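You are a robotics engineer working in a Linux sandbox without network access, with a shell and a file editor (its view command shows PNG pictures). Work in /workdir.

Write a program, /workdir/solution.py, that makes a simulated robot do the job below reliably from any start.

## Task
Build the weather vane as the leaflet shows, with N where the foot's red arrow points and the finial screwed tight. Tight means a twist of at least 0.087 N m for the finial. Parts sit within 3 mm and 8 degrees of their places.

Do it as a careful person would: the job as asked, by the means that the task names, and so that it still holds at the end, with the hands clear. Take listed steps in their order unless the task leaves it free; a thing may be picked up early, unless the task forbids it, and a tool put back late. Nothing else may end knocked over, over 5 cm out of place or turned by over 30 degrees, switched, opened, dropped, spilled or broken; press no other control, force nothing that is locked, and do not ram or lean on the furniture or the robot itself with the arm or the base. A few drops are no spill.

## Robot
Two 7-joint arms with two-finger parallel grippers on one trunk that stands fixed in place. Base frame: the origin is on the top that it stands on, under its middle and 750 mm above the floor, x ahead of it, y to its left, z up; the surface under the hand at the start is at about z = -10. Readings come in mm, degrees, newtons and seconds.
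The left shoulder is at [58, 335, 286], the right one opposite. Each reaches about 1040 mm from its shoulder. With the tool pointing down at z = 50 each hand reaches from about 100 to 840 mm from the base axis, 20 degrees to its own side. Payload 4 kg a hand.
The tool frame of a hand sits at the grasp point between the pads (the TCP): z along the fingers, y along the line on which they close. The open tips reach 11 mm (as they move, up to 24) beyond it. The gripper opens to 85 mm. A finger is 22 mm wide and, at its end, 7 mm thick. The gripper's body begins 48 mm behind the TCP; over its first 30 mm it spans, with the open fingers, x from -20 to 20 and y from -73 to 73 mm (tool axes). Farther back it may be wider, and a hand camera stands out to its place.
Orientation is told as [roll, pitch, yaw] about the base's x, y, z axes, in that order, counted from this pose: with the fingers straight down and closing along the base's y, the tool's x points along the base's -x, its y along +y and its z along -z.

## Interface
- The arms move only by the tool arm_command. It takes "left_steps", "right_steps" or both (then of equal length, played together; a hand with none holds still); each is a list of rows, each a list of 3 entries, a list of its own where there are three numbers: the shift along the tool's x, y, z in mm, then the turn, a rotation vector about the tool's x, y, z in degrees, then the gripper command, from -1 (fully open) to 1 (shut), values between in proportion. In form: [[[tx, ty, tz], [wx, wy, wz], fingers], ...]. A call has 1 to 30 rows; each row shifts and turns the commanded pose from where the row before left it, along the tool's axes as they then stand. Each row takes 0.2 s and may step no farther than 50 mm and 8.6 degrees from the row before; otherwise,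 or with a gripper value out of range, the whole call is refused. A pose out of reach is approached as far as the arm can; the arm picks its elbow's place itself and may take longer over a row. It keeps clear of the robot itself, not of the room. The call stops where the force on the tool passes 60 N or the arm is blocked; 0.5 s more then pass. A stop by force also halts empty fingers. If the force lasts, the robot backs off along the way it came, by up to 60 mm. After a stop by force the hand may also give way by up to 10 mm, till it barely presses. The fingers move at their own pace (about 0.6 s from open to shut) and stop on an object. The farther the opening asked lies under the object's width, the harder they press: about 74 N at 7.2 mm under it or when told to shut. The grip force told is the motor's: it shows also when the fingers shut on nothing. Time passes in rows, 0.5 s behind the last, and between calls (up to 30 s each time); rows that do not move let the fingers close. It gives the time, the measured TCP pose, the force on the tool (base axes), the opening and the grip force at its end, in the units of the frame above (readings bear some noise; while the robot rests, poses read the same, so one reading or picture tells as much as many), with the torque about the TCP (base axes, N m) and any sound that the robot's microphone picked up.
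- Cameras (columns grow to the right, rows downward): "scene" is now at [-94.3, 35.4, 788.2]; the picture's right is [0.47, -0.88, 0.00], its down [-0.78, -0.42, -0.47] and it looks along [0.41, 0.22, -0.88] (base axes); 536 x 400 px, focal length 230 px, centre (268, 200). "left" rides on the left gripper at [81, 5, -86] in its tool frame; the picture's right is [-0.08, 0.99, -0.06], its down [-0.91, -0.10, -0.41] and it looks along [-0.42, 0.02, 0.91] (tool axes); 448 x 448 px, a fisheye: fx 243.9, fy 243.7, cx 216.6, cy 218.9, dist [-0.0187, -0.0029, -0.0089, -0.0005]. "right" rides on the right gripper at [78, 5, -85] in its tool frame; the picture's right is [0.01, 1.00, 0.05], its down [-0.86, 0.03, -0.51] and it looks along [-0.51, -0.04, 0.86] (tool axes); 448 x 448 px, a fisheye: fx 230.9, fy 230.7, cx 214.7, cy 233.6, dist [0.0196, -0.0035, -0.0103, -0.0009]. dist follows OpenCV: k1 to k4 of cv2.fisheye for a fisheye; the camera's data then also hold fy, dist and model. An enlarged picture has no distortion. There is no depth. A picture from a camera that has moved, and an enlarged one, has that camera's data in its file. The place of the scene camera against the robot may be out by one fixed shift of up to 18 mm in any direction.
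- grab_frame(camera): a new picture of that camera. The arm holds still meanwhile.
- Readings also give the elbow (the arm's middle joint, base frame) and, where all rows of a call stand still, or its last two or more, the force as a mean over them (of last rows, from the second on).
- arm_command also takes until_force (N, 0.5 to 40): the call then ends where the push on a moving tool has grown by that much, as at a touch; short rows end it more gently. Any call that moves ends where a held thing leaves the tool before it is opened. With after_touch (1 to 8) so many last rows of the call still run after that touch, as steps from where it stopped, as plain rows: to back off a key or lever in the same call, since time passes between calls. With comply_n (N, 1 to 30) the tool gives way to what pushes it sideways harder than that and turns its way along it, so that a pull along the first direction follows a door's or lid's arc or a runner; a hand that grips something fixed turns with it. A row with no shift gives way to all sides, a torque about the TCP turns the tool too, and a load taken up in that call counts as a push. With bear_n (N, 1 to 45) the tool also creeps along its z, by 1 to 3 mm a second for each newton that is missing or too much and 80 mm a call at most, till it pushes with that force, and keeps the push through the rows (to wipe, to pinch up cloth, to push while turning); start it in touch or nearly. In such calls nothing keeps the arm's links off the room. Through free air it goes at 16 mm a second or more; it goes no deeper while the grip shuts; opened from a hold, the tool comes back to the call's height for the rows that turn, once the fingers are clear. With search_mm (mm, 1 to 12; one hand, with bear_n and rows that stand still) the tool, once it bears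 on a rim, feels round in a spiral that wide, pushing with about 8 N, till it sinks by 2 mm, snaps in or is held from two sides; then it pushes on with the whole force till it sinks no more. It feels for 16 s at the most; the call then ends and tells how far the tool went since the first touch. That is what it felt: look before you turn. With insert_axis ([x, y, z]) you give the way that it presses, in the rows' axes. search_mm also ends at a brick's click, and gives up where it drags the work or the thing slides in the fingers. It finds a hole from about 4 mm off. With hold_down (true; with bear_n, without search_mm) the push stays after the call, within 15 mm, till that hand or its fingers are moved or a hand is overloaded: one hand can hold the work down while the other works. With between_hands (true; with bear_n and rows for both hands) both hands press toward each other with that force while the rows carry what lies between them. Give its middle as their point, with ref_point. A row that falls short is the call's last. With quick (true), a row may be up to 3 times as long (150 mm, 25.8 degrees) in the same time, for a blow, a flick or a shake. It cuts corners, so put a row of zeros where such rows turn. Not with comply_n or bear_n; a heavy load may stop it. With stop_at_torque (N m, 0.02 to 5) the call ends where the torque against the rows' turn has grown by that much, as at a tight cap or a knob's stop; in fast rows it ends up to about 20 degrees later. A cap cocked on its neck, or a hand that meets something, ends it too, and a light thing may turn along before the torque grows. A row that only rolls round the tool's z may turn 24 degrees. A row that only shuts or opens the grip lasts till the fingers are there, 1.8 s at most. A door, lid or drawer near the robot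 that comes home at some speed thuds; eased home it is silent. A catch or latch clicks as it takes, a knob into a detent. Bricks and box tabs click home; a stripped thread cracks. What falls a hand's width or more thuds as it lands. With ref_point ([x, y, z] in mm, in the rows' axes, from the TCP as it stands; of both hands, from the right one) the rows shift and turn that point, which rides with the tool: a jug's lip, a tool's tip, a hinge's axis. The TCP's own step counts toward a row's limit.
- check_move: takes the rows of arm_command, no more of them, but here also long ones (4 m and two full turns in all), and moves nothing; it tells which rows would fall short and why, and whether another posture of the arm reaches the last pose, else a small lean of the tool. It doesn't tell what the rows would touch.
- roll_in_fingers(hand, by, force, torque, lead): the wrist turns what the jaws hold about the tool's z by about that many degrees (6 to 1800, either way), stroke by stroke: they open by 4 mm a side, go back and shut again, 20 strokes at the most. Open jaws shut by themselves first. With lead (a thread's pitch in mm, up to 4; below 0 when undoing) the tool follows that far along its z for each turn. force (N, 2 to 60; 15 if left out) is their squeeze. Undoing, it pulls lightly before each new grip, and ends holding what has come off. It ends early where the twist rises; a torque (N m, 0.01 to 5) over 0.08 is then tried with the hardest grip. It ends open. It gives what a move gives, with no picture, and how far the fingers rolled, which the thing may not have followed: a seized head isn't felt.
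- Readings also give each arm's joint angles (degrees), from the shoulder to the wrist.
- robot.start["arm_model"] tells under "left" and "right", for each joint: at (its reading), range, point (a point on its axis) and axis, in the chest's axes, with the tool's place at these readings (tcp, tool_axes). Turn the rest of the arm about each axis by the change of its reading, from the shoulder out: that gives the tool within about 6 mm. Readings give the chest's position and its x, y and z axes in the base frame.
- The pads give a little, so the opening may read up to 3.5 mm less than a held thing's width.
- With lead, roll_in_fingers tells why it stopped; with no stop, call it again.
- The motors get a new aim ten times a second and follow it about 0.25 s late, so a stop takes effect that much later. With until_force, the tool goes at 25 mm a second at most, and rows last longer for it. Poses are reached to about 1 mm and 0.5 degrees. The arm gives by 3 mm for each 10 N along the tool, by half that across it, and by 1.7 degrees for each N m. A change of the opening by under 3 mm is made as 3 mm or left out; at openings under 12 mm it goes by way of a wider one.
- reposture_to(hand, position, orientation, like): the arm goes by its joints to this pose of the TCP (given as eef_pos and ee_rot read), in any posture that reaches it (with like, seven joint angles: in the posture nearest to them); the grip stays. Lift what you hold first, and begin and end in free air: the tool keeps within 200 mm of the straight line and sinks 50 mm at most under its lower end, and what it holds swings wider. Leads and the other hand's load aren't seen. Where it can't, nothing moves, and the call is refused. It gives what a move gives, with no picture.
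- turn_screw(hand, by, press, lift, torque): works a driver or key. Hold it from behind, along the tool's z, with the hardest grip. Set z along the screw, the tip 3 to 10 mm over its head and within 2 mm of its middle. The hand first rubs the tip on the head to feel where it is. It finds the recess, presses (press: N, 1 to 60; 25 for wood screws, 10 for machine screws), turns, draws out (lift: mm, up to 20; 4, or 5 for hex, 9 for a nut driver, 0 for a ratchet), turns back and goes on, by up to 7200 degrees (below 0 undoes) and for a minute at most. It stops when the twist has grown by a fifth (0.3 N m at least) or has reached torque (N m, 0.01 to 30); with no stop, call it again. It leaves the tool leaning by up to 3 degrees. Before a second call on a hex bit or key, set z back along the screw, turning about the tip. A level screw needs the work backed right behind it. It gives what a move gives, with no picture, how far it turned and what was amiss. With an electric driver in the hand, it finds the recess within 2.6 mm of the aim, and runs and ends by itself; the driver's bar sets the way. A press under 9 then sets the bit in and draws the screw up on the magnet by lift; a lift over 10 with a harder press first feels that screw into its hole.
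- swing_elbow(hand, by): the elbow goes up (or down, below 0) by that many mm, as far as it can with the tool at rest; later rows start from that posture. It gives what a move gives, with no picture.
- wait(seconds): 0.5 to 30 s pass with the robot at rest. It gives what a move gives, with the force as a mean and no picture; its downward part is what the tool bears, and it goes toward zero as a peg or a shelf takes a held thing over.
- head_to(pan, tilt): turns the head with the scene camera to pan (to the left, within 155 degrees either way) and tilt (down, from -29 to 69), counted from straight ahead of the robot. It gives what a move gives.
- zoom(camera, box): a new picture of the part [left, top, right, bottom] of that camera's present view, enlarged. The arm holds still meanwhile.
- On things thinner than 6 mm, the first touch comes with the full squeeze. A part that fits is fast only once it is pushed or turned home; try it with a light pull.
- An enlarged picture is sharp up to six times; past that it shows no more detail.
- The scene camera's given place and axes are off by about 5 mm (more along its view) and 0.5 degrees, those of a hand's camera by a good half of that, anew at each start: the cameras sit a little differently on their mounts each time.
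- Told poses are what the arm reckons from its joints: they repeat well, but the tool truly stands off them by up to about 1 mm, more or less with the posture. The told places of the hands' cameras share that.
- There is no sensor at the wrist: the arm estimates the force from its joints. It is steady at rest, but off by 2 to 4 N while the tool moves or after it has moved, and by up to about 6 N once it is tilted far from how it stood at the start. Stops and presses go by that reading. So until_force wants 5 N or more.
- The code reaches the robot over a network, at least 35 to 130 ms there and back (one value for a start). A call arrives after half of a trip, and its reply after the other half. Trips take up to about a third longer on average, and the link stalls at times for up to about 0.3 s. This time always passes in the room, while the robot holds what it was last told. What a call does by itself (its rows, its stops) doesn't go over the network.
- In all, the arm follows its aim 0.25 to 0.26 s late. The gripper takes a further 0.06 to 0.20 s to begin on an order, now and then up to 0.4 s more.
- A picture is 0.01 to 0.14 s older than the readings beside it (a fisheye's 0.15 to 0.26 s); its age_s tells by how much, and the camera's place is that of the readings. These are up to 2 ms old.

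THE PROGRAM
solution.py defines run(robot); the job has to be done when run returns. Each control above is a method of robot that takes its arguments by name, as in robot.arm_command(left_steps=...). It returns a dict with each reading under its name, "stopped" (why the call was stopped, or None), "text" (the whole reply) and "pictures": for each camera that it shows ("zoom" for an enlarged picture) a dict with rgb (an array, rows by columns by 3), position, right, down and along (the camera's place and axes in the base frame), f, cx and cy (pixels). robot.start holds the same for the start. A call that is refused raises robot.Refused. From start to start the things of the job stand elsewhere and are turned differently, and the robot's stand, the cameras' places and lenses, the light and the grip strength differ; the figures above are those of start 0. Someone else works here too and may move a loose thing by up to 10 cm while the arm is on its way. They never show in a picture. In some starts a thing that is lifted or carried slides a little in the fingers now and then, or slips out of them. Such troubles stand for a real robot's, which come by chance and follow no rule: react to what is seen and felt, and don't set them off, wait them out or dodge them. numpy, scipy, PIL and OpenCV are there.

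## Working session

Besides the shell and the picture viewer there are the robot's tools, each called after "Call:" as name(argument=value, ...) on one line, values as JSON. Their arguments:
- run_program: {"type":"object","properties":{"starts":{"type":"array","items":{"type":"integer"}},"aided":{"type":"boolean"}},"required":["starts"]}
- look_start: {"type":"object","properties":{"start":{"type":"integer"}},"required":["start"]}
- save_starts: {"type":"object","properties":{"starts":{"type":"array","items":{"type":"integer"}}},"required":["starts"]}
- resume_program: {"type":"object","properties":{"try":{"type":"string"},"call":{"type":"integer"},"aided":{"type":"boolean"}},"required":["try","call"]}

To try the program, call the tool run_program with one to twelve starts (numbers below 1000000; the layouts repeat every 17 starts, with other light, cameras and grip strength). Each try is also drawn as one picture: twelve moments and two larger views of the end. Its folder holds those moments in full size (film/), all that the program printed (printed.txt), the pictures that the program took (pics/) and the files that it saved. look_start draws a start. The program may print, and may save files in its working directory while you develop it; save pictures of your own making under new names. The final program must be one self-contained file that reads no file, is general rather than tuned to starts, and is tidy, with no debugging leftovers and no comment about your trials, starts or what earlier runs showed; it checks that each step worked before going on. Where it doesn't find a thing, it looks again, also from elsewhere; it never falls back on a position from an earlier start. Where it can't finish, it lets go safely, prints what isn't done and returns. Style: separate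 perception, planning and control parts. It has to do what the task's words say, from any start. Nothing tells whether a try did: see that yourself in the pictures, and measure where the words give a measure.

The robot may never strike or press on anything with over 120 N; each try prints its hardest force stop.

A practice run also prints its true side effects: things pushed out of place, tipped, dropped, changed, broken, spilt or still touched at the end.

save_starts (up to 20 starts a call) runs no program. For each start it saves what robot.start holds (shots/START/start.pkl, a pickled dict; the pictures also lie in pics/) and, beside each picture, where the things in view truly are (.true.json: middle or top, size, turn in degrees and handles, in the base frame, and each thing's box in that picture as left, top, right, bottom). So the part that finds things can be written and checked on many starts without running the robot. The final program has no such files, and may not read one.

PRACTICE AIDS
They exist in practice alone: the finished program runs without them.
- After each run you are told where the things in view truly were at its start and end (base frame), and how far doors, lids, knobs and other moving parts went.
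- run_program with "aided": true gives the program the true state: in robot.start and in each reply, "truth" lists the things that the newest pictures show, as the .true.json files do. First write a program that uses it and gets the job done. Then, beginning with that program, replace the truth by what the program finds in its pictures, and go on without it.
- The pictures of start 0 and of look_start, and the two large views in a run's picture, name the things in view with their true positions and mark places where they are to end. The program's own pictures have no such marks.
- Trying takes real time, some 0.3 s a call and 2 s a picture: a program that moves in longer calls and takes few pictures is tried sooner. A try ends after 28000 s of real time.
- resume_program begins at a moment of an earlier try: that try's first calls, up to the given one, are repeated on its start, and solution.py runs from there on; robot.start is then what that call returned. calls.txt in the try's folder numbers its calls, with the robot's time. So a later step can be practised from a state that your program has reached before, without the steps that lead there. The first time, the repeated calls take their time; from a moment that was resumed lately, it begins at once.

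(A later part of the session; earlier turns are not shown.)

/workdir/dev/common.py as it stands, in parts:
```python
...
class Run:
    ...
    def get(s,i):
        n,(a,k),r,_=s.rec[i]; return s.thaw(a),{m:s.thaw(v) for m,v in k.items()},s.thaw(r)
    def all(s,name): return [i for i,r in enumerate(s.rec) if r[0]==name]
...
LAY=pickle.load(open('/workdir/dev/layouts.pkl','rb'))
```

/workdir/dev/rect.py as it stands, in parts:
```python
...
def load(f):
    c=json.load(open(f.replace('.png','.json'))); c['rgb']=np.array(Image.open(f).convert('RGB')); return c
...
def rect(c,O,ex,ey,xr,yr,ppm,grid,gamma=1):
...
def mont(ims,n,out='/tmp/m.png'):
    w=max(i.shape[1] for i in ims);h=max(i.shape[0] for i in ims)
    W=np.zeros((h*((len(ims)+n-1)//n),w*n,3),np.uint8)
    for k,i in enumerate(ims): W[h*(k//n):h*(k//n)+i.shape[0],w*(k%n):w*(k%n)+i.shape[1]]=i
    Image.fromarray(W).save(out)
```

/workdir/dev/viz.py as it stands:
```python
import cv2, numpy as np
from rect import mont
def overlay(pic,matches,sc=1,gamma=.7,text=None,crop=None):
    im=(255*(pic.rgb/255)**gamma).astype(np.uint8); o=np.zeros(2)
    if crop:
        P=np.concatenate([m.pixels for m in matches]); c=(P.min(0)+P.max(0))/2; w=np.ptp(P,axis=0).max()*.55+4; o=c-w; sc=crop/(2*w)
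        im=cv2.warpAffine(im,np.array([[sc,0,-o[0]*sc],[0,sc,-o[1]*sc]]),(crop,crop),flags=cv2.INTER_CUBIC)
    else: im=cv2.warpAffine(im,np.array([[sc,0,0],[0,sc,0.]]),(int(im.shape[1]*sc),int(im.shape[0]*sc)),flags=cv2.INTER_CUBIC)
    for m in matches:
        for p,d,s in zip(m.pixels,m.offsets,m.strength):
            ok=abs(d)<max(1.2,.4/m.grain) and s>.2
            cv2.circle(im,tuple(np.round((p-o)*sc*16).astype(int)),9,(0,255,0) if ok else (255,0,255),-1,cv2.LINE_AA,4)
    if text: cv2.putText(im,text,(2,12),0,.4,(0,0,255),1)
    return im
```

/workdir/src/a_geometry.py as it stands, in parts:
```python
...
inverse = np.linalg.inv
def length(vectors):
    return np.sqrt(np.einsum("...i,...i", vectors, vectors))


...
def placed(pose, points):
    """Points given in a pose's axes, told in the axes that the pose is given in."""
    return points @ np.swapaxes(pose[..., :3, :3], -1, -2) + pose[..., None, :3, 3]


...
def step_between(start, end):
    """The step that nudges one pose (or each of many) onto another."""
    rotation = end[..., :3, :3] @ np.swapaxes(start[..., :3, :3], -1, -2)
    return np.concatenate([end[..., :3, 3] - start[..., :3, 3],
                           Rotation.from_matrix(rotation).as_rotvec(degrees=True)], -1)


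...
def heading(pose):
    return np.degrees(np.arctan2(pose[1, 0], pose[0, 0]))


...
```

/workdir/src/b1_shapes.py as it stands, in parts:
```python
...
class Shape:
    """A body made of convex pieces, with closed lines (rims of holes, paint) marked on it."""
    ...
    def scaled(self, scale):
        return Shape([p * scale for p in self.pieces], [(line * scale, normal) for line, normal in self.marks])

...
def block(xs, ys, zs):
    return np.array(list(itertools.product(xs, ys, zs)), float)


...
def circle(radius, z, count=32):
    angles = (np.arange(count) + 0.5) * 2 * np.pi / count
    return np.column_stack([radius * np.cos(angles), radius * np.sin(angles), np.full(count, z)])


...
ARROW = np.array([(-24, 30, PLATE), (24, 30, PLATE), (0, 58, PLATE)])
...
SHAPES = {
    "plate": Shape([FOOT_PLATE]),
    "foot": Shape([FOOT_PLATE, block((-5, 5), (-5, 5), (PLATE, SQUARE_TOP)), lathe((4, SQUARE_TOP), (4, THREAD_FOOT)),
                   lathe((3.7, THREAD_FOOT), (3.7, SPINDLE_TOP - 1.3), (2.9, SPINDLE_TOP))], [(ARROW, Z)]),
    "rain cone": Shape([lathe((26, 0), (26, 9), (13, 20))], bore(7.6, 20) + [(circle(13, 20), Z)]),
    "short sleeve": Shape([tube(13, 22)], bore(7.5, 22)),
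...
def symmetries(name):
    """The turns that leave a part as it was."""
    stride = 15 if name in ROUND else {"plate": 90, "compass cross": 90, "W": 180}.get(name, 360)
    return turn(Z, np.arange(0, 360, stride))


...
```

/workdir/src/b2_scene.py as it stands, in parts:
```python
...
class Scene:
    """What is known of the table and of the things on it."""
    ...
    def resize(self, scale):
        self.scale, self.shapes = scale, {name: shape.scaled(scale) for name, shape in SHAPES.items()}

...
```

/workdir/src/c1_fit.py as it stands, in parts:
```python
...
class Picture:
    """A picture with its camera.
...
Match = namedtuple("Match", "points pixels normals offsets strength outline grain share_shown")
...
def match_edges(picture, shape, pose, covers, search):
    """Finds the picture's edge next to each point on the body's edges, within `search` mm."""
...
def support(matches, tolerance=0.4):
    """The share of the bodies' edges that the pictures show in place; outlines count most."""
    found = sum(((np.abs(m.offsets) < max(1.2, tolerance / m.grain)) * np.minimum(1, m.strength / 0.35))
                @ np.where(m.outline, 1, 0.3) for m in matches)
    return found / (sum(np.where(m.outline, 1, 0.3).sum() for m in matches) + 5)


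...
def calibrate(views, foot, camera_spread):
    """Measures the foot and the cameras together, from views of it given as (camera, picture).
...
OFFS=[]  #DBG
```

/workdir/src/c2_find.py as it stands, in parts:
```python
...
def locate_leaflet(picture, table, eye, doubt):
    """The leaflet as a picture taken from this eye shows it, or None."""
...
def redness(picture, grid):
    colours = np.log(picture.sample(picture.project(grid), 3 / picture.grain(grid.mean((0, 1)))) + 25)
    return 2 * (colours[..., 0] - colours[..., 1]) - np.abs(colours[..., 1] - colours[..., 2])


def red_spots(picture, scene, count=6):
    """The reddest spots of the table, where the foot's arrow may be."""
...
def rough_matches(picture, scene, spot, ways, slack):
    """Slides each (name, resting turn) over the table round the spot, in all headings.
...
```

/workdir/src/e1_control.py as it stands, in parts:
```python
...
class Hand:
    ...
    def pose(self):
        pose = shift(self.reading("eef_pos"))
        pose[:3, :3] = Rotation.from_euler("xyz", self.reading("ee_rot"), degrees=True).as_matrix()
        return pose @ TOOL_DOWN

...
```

View /tmp/m.png

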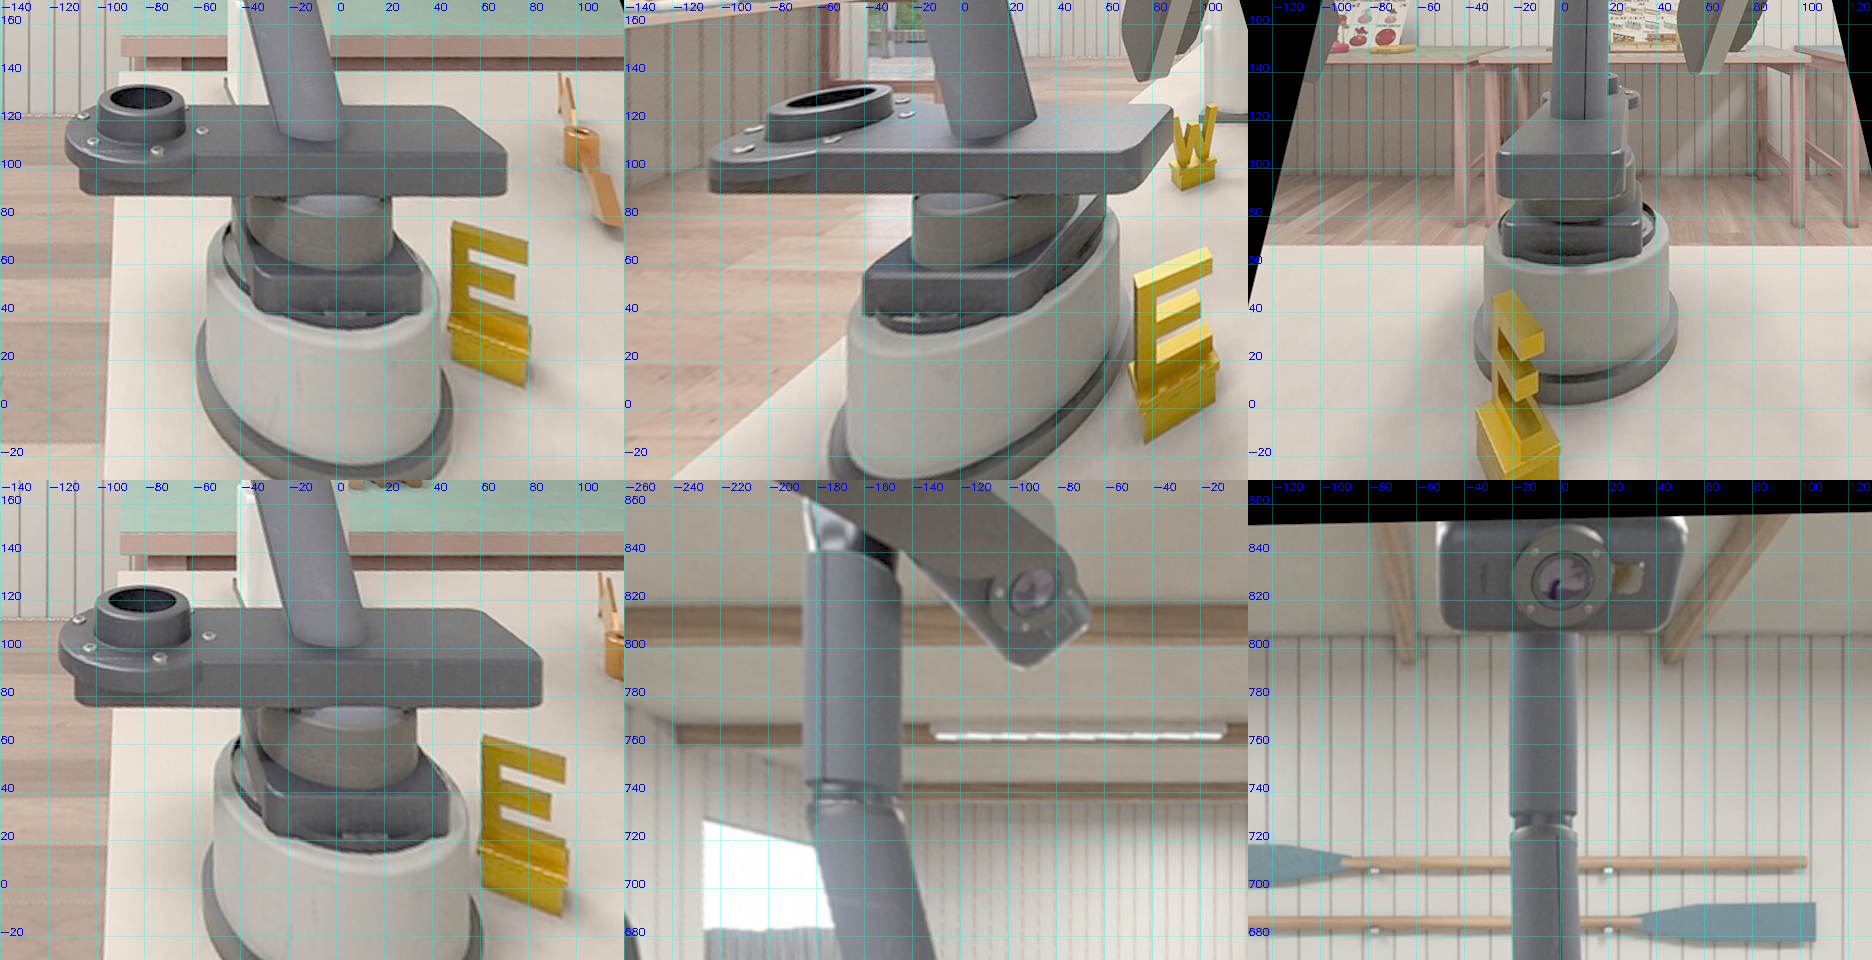

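```bash
cd /workdir && cat > /tmp/a.py <<'E'
exec(open('dev/common.py').read())
import rect as R
ims=[];out={}
for l in range(17):
    st=pickle.load(open(f'shots/{l}/start.pkl','rb')); pic=Picture(st['pictures']['scene'])
    lf=locate_leaflet(pic,-5,pic.eye,0); sc=Scene(); spot=red_spots(pic,sc)[0]
    out[l]=(lf.pose,lf.size,spot)
    print(l,'leaflet',lf.pose[:2,3].round(),round(heading(lf.pose)),'arrow',spot[:2],'L',st['left_eef_pos'],'R',st['right_eef_pos'],st['head pan, tilt'])
    c=R.load(glob.glob(f'shots/{l}/pics/*scene.png')[0])
    im=R.rect(c,(0,0,-5),(0,-1,0),(1,0,0),(-1200,1200),(-500,1100),0.16,0,.8)
    cv2.putText(im,str(l),(3,14),0,.5,(255,255,0),1); cv2.circle(im,(192,176),3,(255,0,0),-1)
    ims.append(im)
mont(ims,5); pickle.dump(out,open('dev/rooms.pkl','wb'))
E
python3 /tmp/a.py
```

```text
Traceback (most recent call last):
  File "/tmp/a.py", line 7, in <module>
    out[l]=(lf.pose,lf.size,spot)
            ^^^^^^^
AttributeError: 'NoneType' object has no attribute 'pose'
```

View /tmp/m.png

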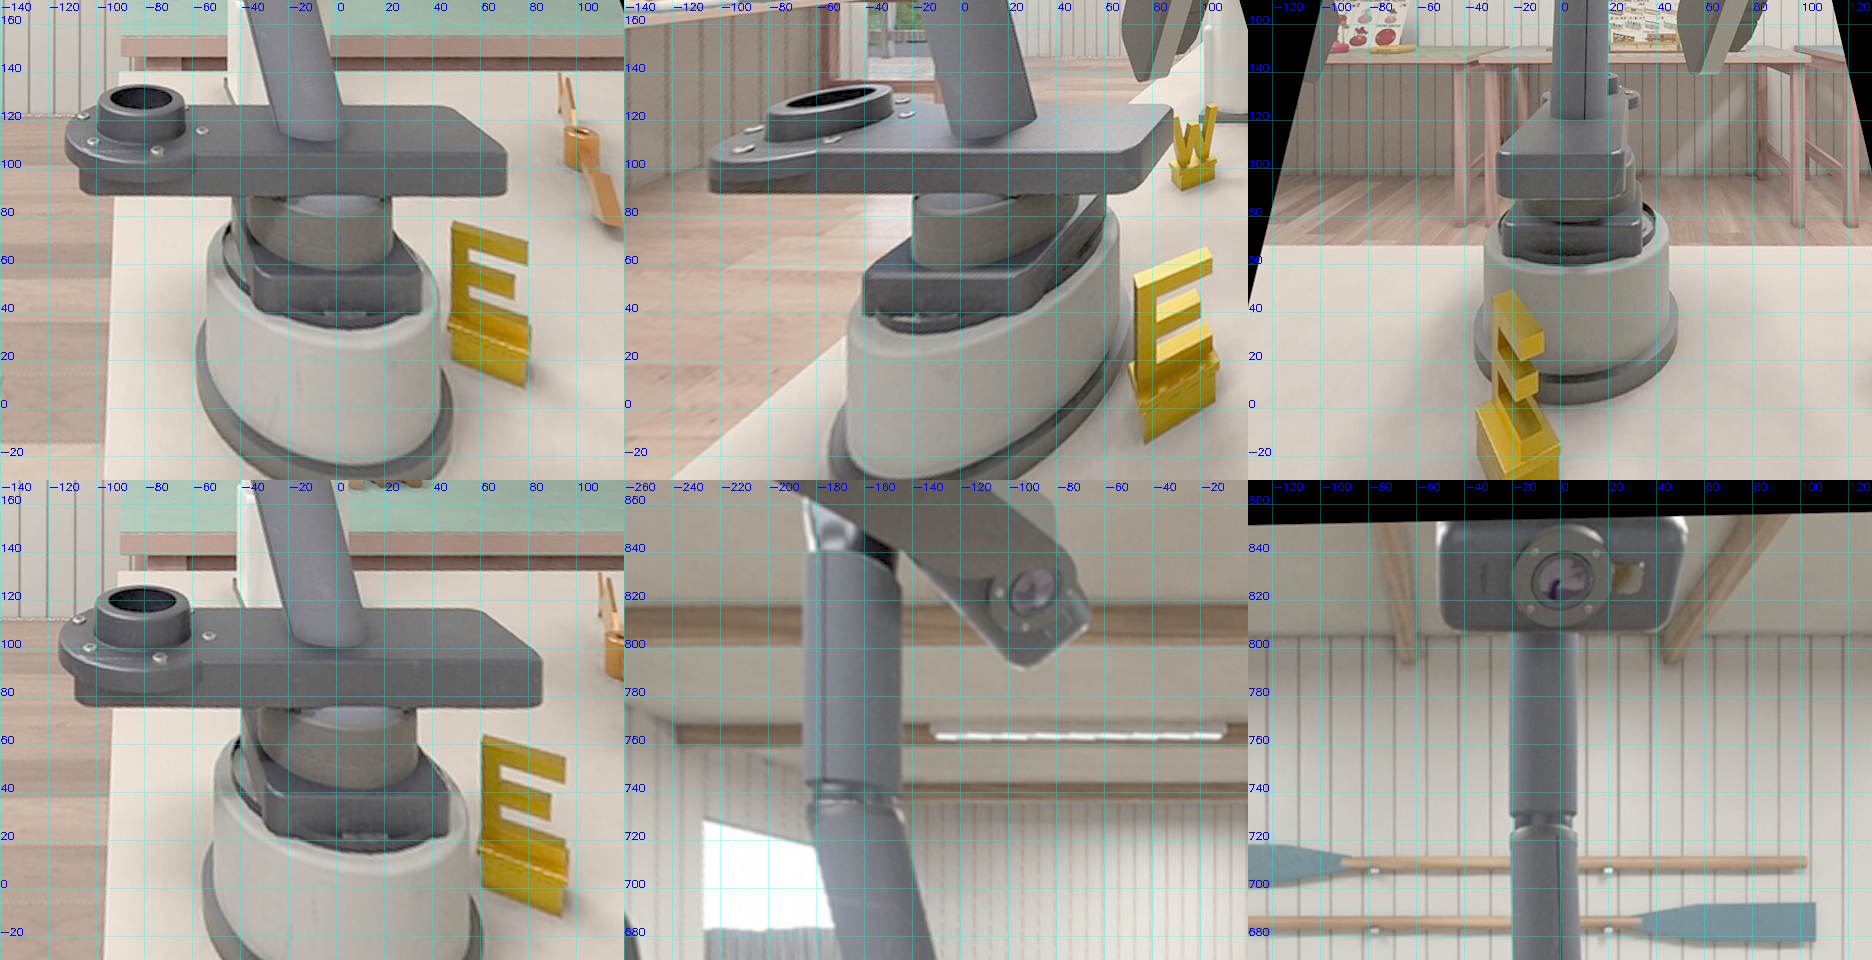

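```bash
cd /workdir && cat > /tmp/a.py <<'E'
exec(open('dev/common.py').read())
import rect as R
ims=[];out={}
for l in range(17):
    st=pickle.load(open(f'shots/{l}/start.pkl','rb')); pic=Picture(st['pictures']['scene'])
    lf=locate_leaflet(pic,-5,pic.eye,0); sc=Scene(); spot=red_spots(pic,sc)[0]
    out[l]=(lf and lf.pose,spot)
    print(l,'leaflet',lf and (lf.pose[:2,3].round(),round(heading(lf.pose))),'arrow',spot[:2],'L',st['left_eef_pos'],'R',st['right_eef_pos'],st['head pan, tilt'])
    c=R.load(glob.glob(f'shots/{l}/pics/*scene.png')[0])
    im=R.rect(c,(0,0,-5),(0,-1,0),(1,0,0),(-1200,1200),(-500,1100),0.16,0,.8)
    cv2.putText(im,str(l),(3,14),0,.5,(255,255,0),1); cv2.circle(im,(192,176),3,(255,0,0),-1)
    ims.append(im)
mont(ims,5); pickle.dump(out,open('dev/rooms.pkl','wb'))
E
python3 /tmp/a.py
```

```text
0 leaflet None arrow [362. 296.] L [341.6, 422.5, 443.0] R [371.7, 57.9, 343.3] [28.3, 61.9]
1 leaflet (array([540.,  30.]), -140) arrow [414. 176.] L [348.4, 417.2, 416.6] R [457.4, 48.5, 361.7] [17.6, 61.6]
2 leaflet (array([519., 344.]), -106) arrow [278. 308.] L [337.1, 425.8, 449.7] R [375.7, 19.2, 445.7] [40.2, 67.4]
3 leaflet (array([586., 207.]), -139) arrow [366. 236.] L [306.3, 448.4, 441.9] R [375.6, 19.8, 376.8] [32.1, 61.8]
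4 leaflet (array([ 578., -234.]), -91) arrow [ 394. -140.] L [460.1, -1.1, 384.4] R [354.9, -411.4, 419.7] [-8.4, 64.0]
5 leaflet (array([531., -20.]), -73) arrow [ 338. -160.] L [371.3, -66.0, 413.9] R [350.4, -415.1, 428.8] [-13.0, 62.9]
6 leaflet (array([530.,  11.]), -103) arrow [314. -24.] L [352.5, 131.3, 397.7] R [355.0, -127.0, 405.0] [-9.0, 68.8]
7 leaflet (array([476., 300.]), -94) arrow [270. 292.] L [305.8, 449.3, 469.8] R [374.2, 37.5, 447.2] [31.1, 68.1]
8 leaflet (array([495., 232.]), -92) arrow [298. 284.] L [312.4, 337.5, 415.0] R [374.8, 34.6, 357.3] [25.6, 68.8]
9 leaflet (array([453.,  37.]), -112) arrow [242. 128.] L [317.7, 441.1, 432.6] R [368.5, 74.4, 343.8] [28.7, 68.8]
10 leaflet (array([505., -51.]), -49) arrow [ 350. -188.] L [459.1, -29.1, 398.8] R [306.8, -448.6, 399.4] [-10.9, 67.7]
11 leaflet (array([564.,  -7.]), -92) arrow [338. -24.] L [341.6, 157.5, 427.0] R [348.6, -140.8, 465.3] [5.9, 63.2]
12 leaflet (array([ 438., -181.]), -96) arrow [322. -36.] L [282.1, 248.7, 431.8] R [368.7, -72.1, 344.8] [0.5, 65.8]
13 leaflet (array([551., 184.]), -101) arrow [366. 172.] L [319.8, 439.2, 446.0] R [376.1, 0.8, 380.8] [19.8, 66.5]
14 leaflet (array([513., 300.]), -91) arrow [282. 292.] L [326.4, 434.2, 450.4] R [376.2, 7.3, 352.9] [28.3, 61.8]
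15 leaflet (array([471., 128.]), -135) arrow [334. 184.] L [310.4, 446.2, 457.8] R [459.2, 29.9, 362.4] [17.3, 67.2]
16 leaflet (array([ 532., -142.]), -76) arrow [ 306. -188.] L [366.7, 83.0, 377.3] R [313.7, -208.0, 400.2] [-12.1, 63.0]
```

View /tmp/m.png

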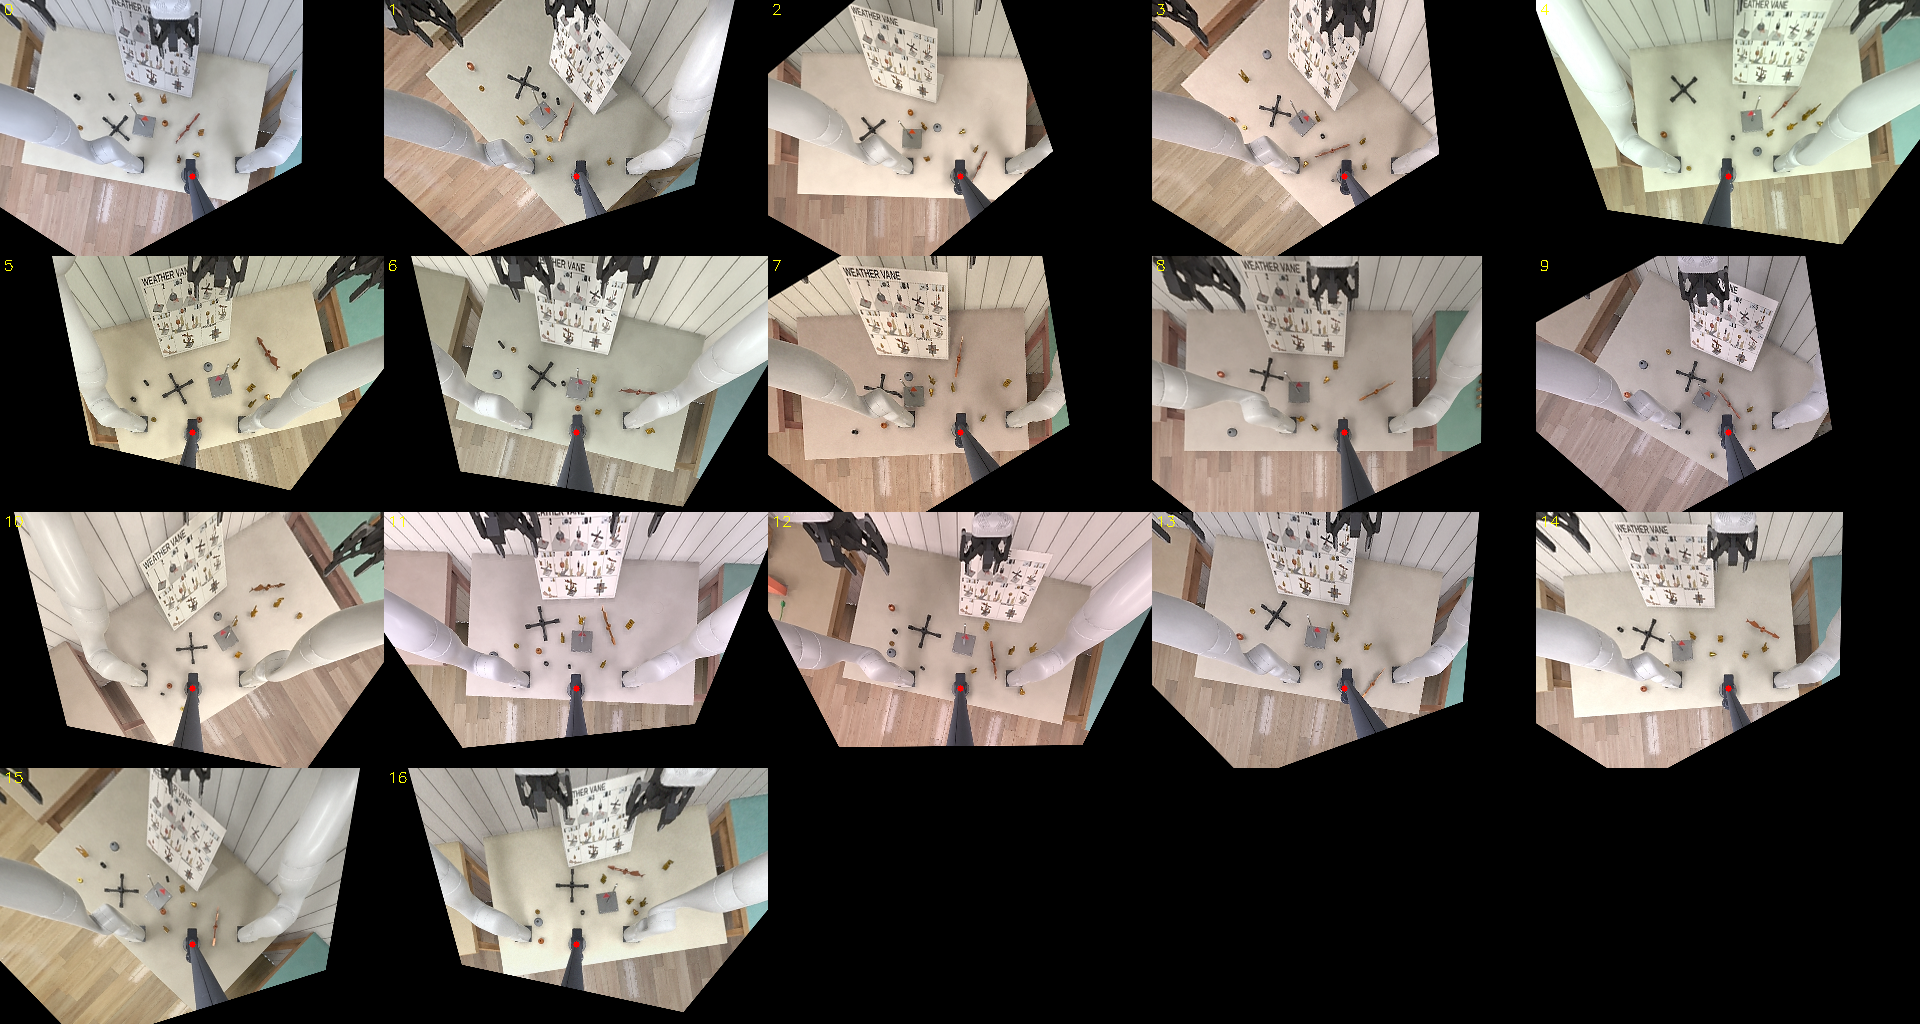

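```bash
cd /workdir && cat > /tmp/a.py <<'E'
exec(open('dev/common.py').read())
import rect as R
ims=[];out=pickle.load(open('dev/rooms.pkl','rb')); F={}
for l in range(17):
    st=pickle.load(open(f'shots/{l}/start.pkl','rb')); pic=Picture(st['pictures']['scene']); sc=Scene(); sc.resize(1.03); spot=out[l][1]
    best=None
    for _,_,pose in rough_matches(pic,sc,spot,[("plate",np.eye(4))],35):
        q=pose@symmetries('plate'); red=redness(pic,placed(q,(ARROW+ARROW.mean(0))/2)).mean(1)
        p,s,_,sup=calibrate([('a',pic)],q[red.argmax()],0)
        if best is None or sup[0]>best[0]: best=(sup[0],p,s)
    p=best[1]; F[l]=p; print(l,p[:3,3].round(),round(heading(p)),round(best[0],2),round(best[2],2),'leaflet in foot',None if out[l][0] is None else ((inverse(p)@out[l][0])[:2,3].round(),round(heading(inverse(p)@out[l][0]))),'base',inverse(p)[:2,3].round(),end=' ')
    P=placed(inverse(p),np.array([v['centre'] for k,v in LAY[l].items() if k!='leaflet'])); print(P.min(0)[:2].round(),P.max(0)[:2].round())
    c=R.load(glob.glob(f'shots/{l}/pics/*scene.png')[0])
    im=R.rect(c,p[:3,3],p[:3,0],p[:3,1],(-1000,1000),(-500,700),0.19,0,.8)
    cv2.putText(im,str(l),(3,14),0,.5,(255,255,0),1); cv2.rectangle(im,(int(280*.19),int(210*.19)),(int(1720*.19),int(1080*.19)),(255,0,0),1)
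    ims.append(im)
mont(ims,5); pickle.dump(F,open('dev/feet.pkl','wb'))
E
python3 /tmp/a.py
```

```text
0 [314. 300.  -5.] -101 0.85 1.04 leaflet in foot None base [ 356. -250.] [-429. -175.] [371. 166.]
1 [384. 209.  -5.] -138 0.82 1.01 leaflet in foot (array([  3., 238.]), -2) base [ 425. -100.] [-522. -213.] [481.  99.]
2 [234. 301.  -5.] -92 0.88 1.0 leaflet in foot (array([-55., 283.]), -14) base [ 309. -223.] [-530. -166.] [427. 152.]
3 [331. 263.  -5.] -135 0.91 1.01 leaflet in foot (array([-141.,  221.]), -4) base [420. -48.] [-446. -297.] [464. 171.]
4 [ 344. -146.   -5.] -85 0.86 1.04 leaflet in foot (array([108., 226.]), -6) base [-174. -330.] [-530. -269.] [413. 210.]
5 [ 290. -170.   -5.] -77 0.9 1.05 leaflet in foot (array([-90., 269.]), 3) base [-233. -242.] [-539. -163.] [464. 146.]
6 [271.  -9.  -5.] -106 0.8 1.02 leaflet in foot (array([-89., 244.]), 3) base [  65. -263.] [-523. -148.] [488. 120.]
7 [222. 289.  -5.] -87 0.88 1.02 leaflet in foot (array([  3., 253.]), -7) base [ 278. -236.] [-421. -221.] [570. 193.]
8 [251. 281.  -5.] -90 0.76 1.03 leaflet in foot (array([ 50., 243.]), -2) base [ 280. -253.] [-451. -230.] [488. 167.]
9 [204. 149.  -5.] -120 0.8 1.0 leaflet in foot (array([-30., 272.]), 8) base [ 231. -100.] [-419. -278.] [430. 151.]
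10 [ 310. -209.   -5.] -58 0.81 1.0 leaflet in foot (array([-30., 249.]), 9) base [-342. -151.] [-521. -221.] [452. 150.]
11 [292. -33.  -5.] -94 0.83 1.04 leaflet in foot (array([-43., 269.]), 2) base [ -14. -294.] [-528. -159.] [423. 118.]
12 [278. -22.  -5.] -102 0.86 1.01 leaflet in foot (array([121., 190.]), 6) base [  39. -277.] [-477. -208.] [417. 123.]
13 [317. 178.  -5.] -98 0.77 1.03 leaflet in foot (array([-40., 230.]), -2) base [ 221. -289.] [-455. -261.] [376. 136.]
14 [235. 287.  -5.] -85 0.9 1.03 leaflet in foot (array([ 10., 278.]), -6) base [ 266. -258.] [-512. -210.] [510. 163.]
15 [301. 212.  -5.] -134 0.84 1.0 leaflet in foot (array([-58., 181.]), 0) base [362. -68.] [-476. -262.] [505. 127.]
16 [ 259. -192.   -5.] -81 0.84 1.02 leaflet in foot (array([ -6., 277.]), 5) base [-230. -226.] [-445. -175.] [376. 166.]
```

View /tmp/m.png

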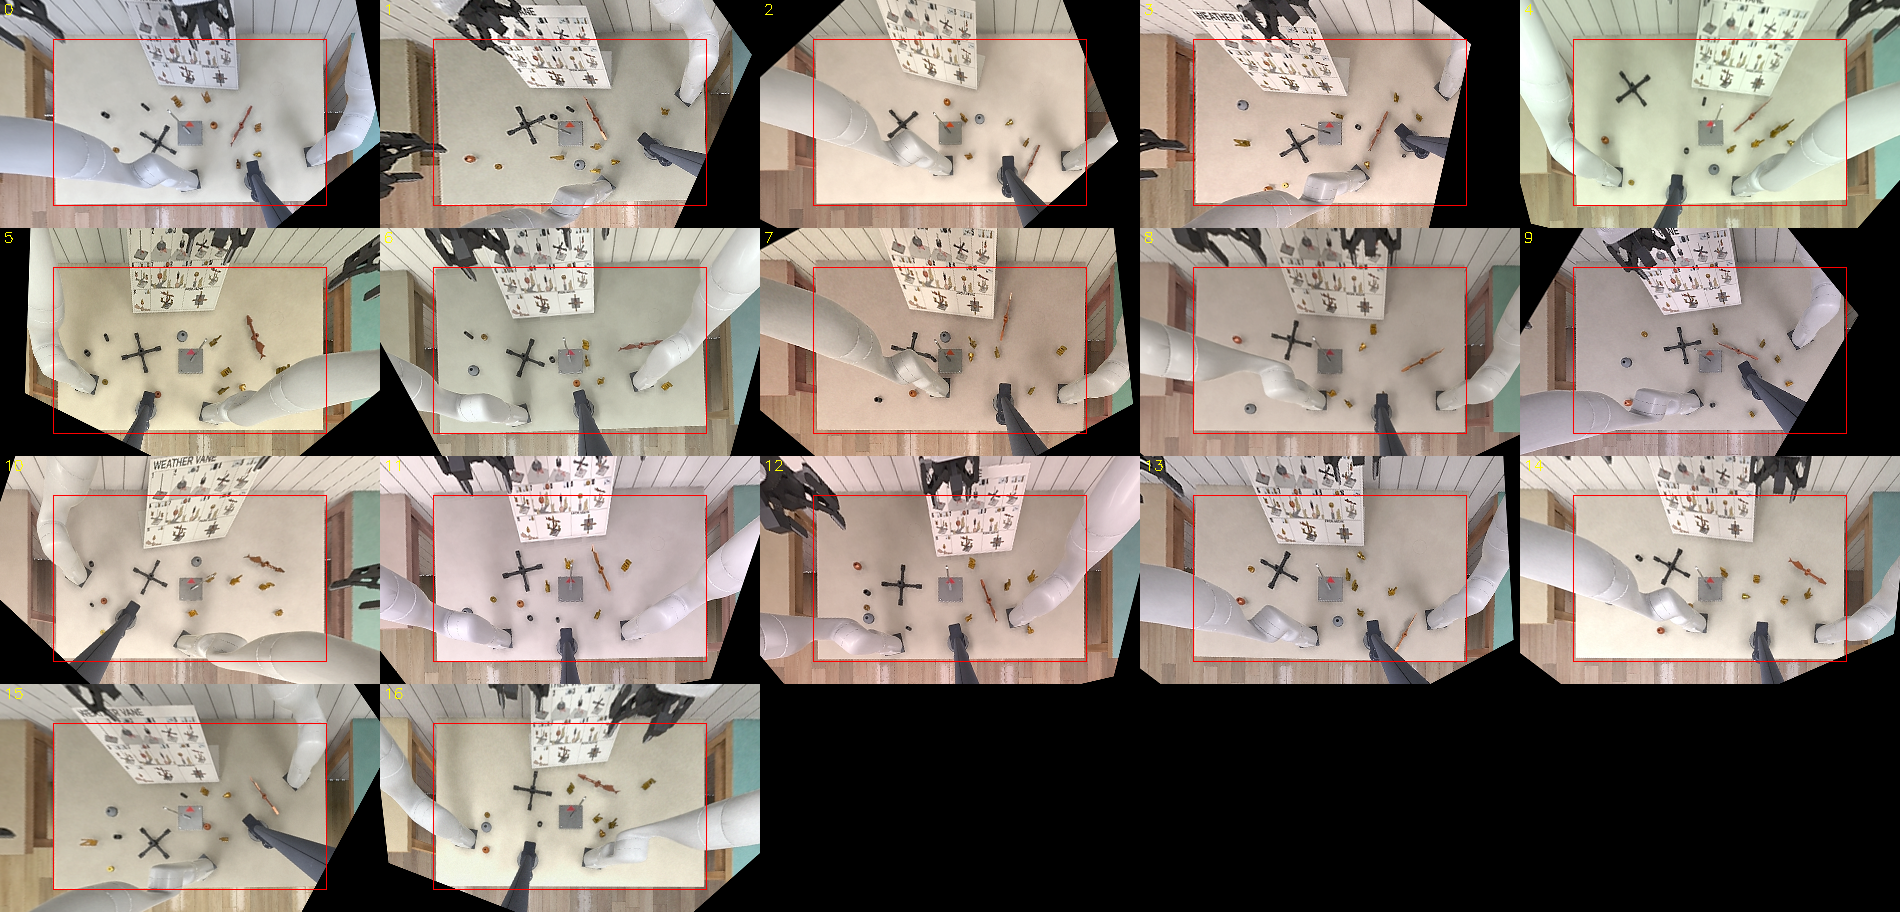

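```bash
cd /workdir && cat > /tmp/a.py <<'E'
exec(open('dev/common.py').read())
r=Run('runs/012_start8'); (views,foot,sp),_,res=r.get(r.all('calibrate')[-1])
foot,scale,corr,sup=res; print(foot[:3,3],scale,np.round(sup,2))
ims=[]
for i in (1,2,3,8,9,10):
    side,p=views[i]; p.pose=p.told@corr[side]; p.eye=p.pose[:3,3]
    m=match_edges(p,SHAPES['foot'].scaled(scale),foot,(),.8)
    k=m.points[:,2]<12
    ims.append(overlay(p,[Match(*[a[k] if isinstance(a,np.ndarray) else a for a in m])],crop=600,gamma=.8))
mont(ims,3)
E
python3 /tmp/a.py; grep FOUND runs/012_start8/log.txt; python3 - <<'E'
import json,glob
d={}
for f in glob.glob('/workdir/shots/8/pics/*.true.json'):
    j=json.load(open(f)); 
    for t in (j if isinstance(j,list) else j['things']): d[t['name']]=t
for k,t in d.items(): print(k,t['centre'],t['size'],t['yaw'],t['foot_top_z'])
E
```

```text
[266.29 265.94  -6.48] 1.0492862713158253 [0.89 0.65 0.71 0.72 0.97 0.97 0.8  0.91 0.75 0.66 0.82 0.96 0.98 0.92]
[91 t156 r128] FOUND foot [266.3 265.9 95.5] -90.31 0.00
[91 t156 r128] FOUND compass cross [374.6 462. 7.2] 75.65 0.00
[91 t156 r128] FOUND N [ 95.4 246.9 23. ] 112.23 0.00
[91 t156 r128] FOUND rain cone [ 25.5 666.1 4. ] 180.00 180.00
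[91 t156 r128] FOUND copper ball [370.5 732.4 9.3] 0.00 0.00
[91 t156 r128] FOUND short sleeve [266.3 640.6 5.1] 0.00 0.00
[91 t156 r128] FOUND long sleeve [212.5 618.5 14.5] 0.00 0.00
[91 t156 r128] FOUND bearing ring [232.4 525.9 -1.2] 0.00 0.00
[91 t156 r128] FOUND fish vane [ 264.5 -206.5 17.7] 116.88 0.00
[91 t156 r128] FOUND W [ 41.1 167.1 22.9] 40.54 0.00
[91 t156 r128] FOUND finial [334.1 101.4 4.8] -47.78 108.88
[91 t156 r128] FOUND E [ 87.7 -14.5 23.1] 34.27 0.00
[91 t156 r128] FOUND S [417. 43. 23.1] -87.71 0.00
rain cone [20.0, 672.0, 2.0] [55.0, 55.0, 21.0] -152.0 [-9.0, 12.0]
short sleeve [267.0, 641.0, 3.0] [28.0, 28.0, 23.0] -19.0 [-9.0, 14.0]
compass cross [375.0, 463.0, 5.0] [210.0, 210.0, 28.0] -14.0 [-9.0, 19.0]
copper ball [370.0, 733.0, 7.0] [38.0, 38.0, 32.0] -163.0 [-9.0, 23.0]
long sleeve [213.0, 619.0, 12.0] [19.0, 19.0, 42.0] -132.0 [-9.0, 33.0]
bearing ring [233.0, 526.0, -4.0] [30.0, 30.0, 11.0] 2.0 [-9.0, 2.0]
fish vane [265.0, -207.0, 15.0] [235.0, 23.0, 49.0] 117.0 [-9.0, 40.0]
north letter [97.0, 248.0, 21.0] [34.0, 21.0, 59.0] 111.0 [-9.0, 50.0]
east letter [85.0, -14.0, 21.0] [34.0, 21.0, 59.0] 34.0 [-9.0, 50.0]
south letter [419.0, 41.0, 21.0] [34.0, 21.0, 59.0] -88.0 [-9.0, 50.0]
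west letter [42.0, 165.0, 21.0] [42.0, 21.0, 59.0] 40.0 [-9.0, 50.0]
finial [333.0, 101.0, 2.0] [30.0, 30.0, 45.0] 131.0 [-19.0, 24.0]
leaflet [603.0, 205.0, 132.0] [447.0, 205.0, 282.0] -94.0 [-9.0, 273.0]
```

View /tmp/m.png

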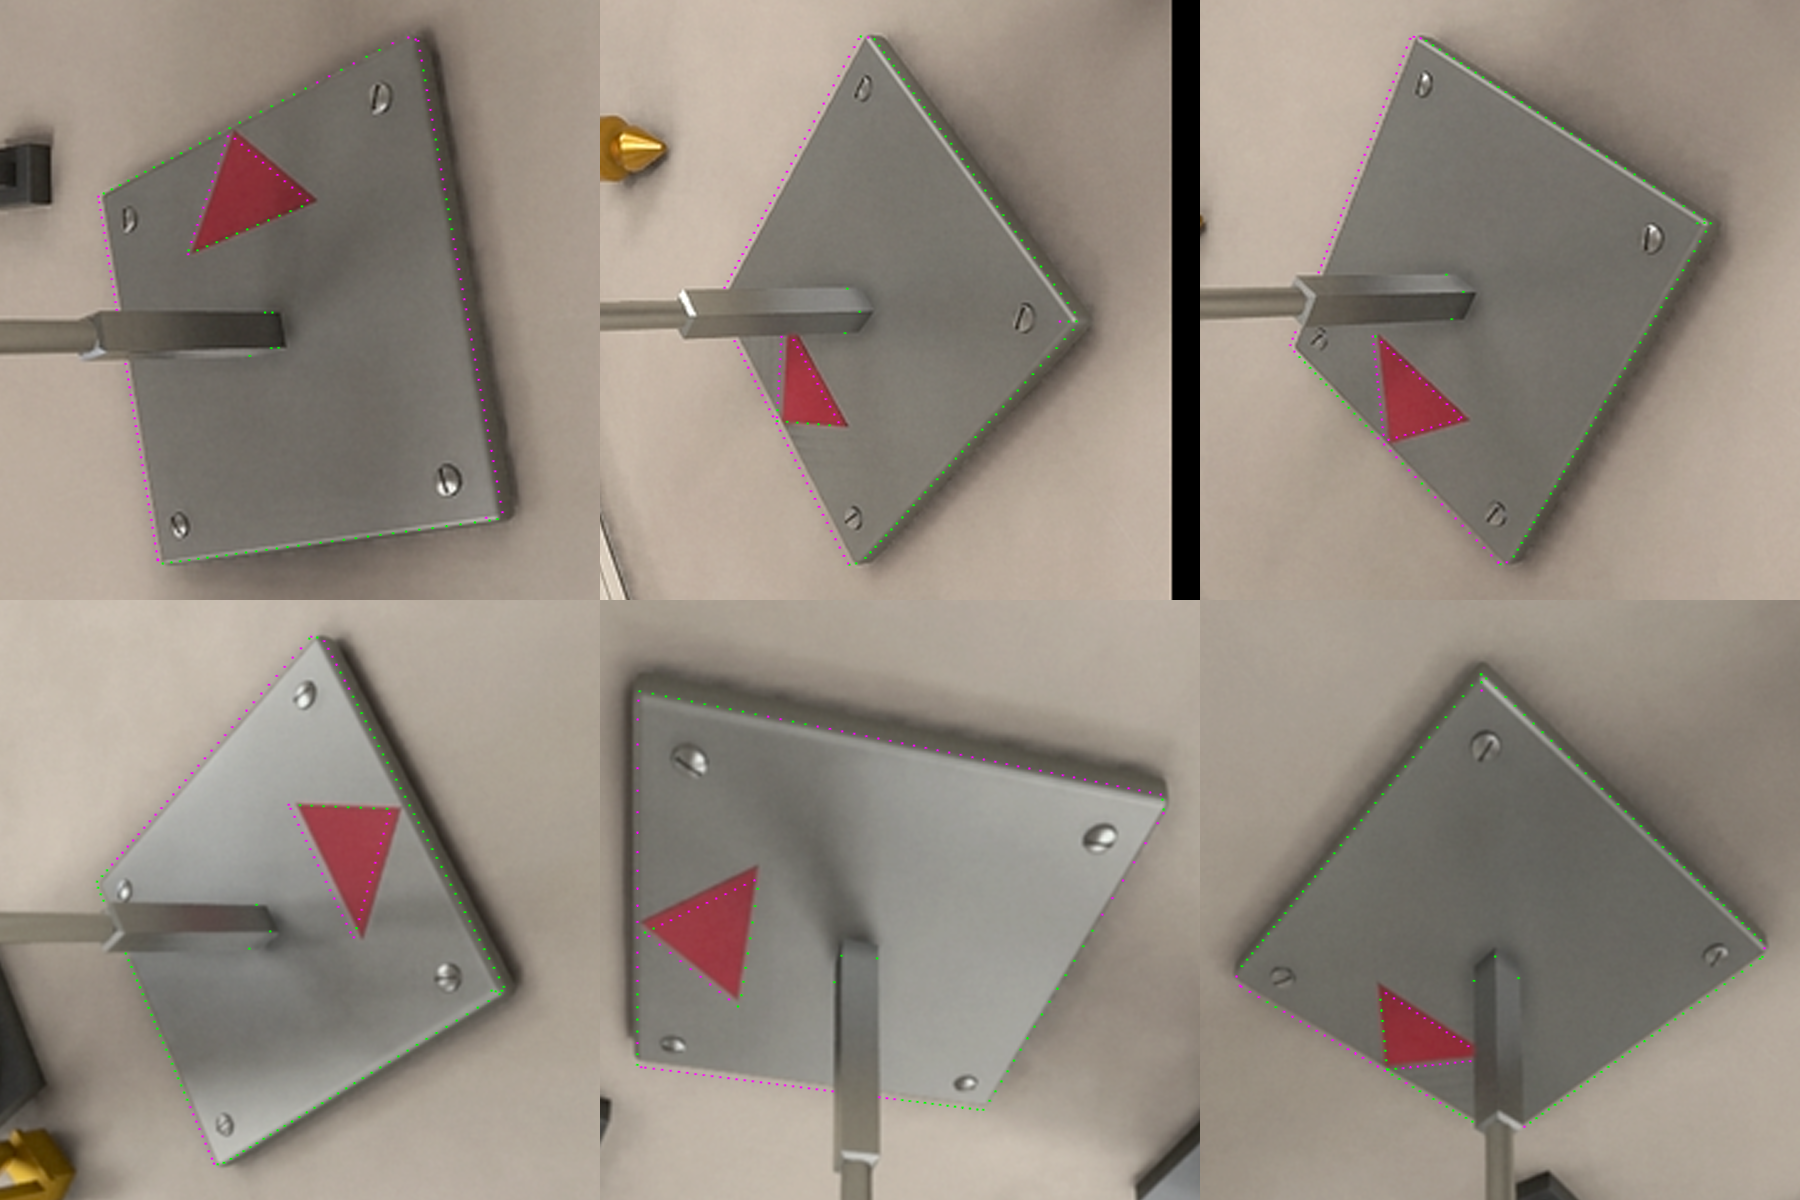

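```bash
cd /workdir && cat > /tmp/a.py <<'E'
exec(open('dev/common.py').read())
def truth(n):
    d={}
    for f in glob.glob(f'/workdir/shots/{n}/pics/*.true.json'):
        j=json.load(open(f))
        for t in (j if isinstance(j,list) else j['things']): d[t['name']]=t
    return d['compass cross']['foot_top_z'][0],d['compass cross']['size'][0]/197.8,d['fish vane']['size'][0]/222
e0=Shape.edges
def e1(self,eye,sp):
    p,d,o=e0(self,eye,sp); k=p[:,2]>5; return p[k],d[k],o[k]
f0=SHAPES['foot']
thin=Shape([np.concatenate([block((-60,60),(-60,60),(6.7,)),block((-58.7,58.7),(-58.7,58.7),(8,))])]+f0.pieces[1:],f0.marks)
for n,d in((8,'012_start8'),(4,'012_start4'),(8,'011_start8')):
    r=Run('runs/'+d); (views,foot,sp),_,res=r.get(r.all('calibrate')[-1]); print(n,truth(n))
    for name,sh,e in(('old',f0,e0),('drop',f0,e1),('thin',thin,e0)):
        SHAPES['foot']=sh; Shape.edges=e
        ft,scale,corr,sup=calibrate(views,foot,sp); print(name,ft[:3,3],round(scale,4),'tip',round(ft[2,3]+scale*194.3,1),np.round(sup,2),length(OFFS[0]).round(1))
        print('    ',[step_between(np.eye(4),c) for c in corr.values()])
E
python3 /tmp/a.py
```

```text
8 (-9.0, 1.0616784630940344, 1.0585585585585586)
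old [266.29 265.94  -6.48] 1.0493 tip 197.4 [0.89 0.65 0.71 0.72 0.97 0.97 0.8  0.91 0.75 0.66 0.82 0.96 0.98 0.92] [0.1 0.1 0.2 0.1 0.2 0.1 0.1 0.1 0.1 0.1 0.1 0.2 0.1 0.1]
     [array([-0.73,  2.26, -5.27, -0.12,  0.14,  0.37]), array([ 1.05,  4.6 ,  2.97, -0.18, -0.11,  0.  ])]
drop [266.31 266.02  -8.18] 1.0464 tip 195.1 [0.86 0.94 0.96 0.93 0.96 0.96 0.93 0.95 0.92 0.95 0.89 0.97 0.98 0.95] [0.1 0.1 0.2 0.1 0.1 0.2 0.1 0.2 0.1 0.1 0.  0.2 0.1 0.1]
     [array([-1.27,  1.73, -1.43, -0.15,  0.19,  0.36]), array([ 1.1 ,  3.69,  7.43, -0.15, -0.1 , -0.02])]
thin [266.27 266.03  -7.92] 1.0434 tip 194.8 [0.9  0.94 0.96 0.95 0.97 0.96 0.95 0.91 0.89 0.95 0.92 0.94 0.98 0.95] [0.2 0.1 0.2 0.2 0.2 0.2 0.1 0.  0.1 0.1 0.1 0.1 0.2 0.1]
     [array([-1.61,  1.66, -0.43, -0.14,  0.23,  0.37]), array([ 1.29,  3.21,  8.55, -0.2 , -0.12, -0.05])]
4 (-6.0, 1.0667340748230536, 1.063063063063063)
old [ 326.82 -153.13   -4.34] 1.0634 tip 202.3 [0.89 0.75 0.84 0.77 0.96 0.95 0.95 0.96 0.77 0.73 0.85 0.97 0.95 0.73] [0.1 0.1 0.1 0.2 0.2 0.2 0.3 0.5 0.2 0.1 0.1 0.1 0.5 0.2]
     [array([ 1.02, -1.34,  0.73, -0.33,  0.23,  0.13]), array([-3.6 ,  2.23, -4.81, -0.15,  0.16,  0.1 ])]
drop [ 326.71 -153.11   -5.  ] 1.059 tip 200.8 [0.94 0.84 0.94 0.95 0.98 0.96 0.94 0.85 0.97 0.93 0.96 0.98 0.96 0.94] [0.1 0.1 0.1 0.2 0.3 0.2 0.1 0.1 0.  0.1 0.2 0.3 0.2 0.3]
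     [array([ 0.67, -0.25,  5.36, -0.09,  0.3 ,  0.07]), array([-2.24,  1.32, -1.06, -0.18, -0.04,  0.15])]
thin [ 326.71 -153.14   -4.64] 1.0531 tip 200.0 [0.95 0.88 0.95 0.95 0.97 0.97 0.96 0.96 0.97 0.94 0.96 0.97 0.96 0.91] [0.3 0.2 0.1 0.3 0.3 0.3 0.2 0.4 0.1 0.2 0.4 0.3 0.6 0.3]
     [array([ 0.77, -0.3 ,  7.61, -0.05,  0.28,  0.12]), array([-2.77,  1.32,  0.82, -0.13,  0.12,  0.12])]Traceback (most recent call last):
  File "/tmp/a.py", line 14, in <module>
    r=Run('runs/'+d); (views,foot,sp),_,res=r.get(r.all('calibrate')[-1]); print(n,truth(n))
  File "<string>", line 11, in __init__
EOFError: Ran out of input
```

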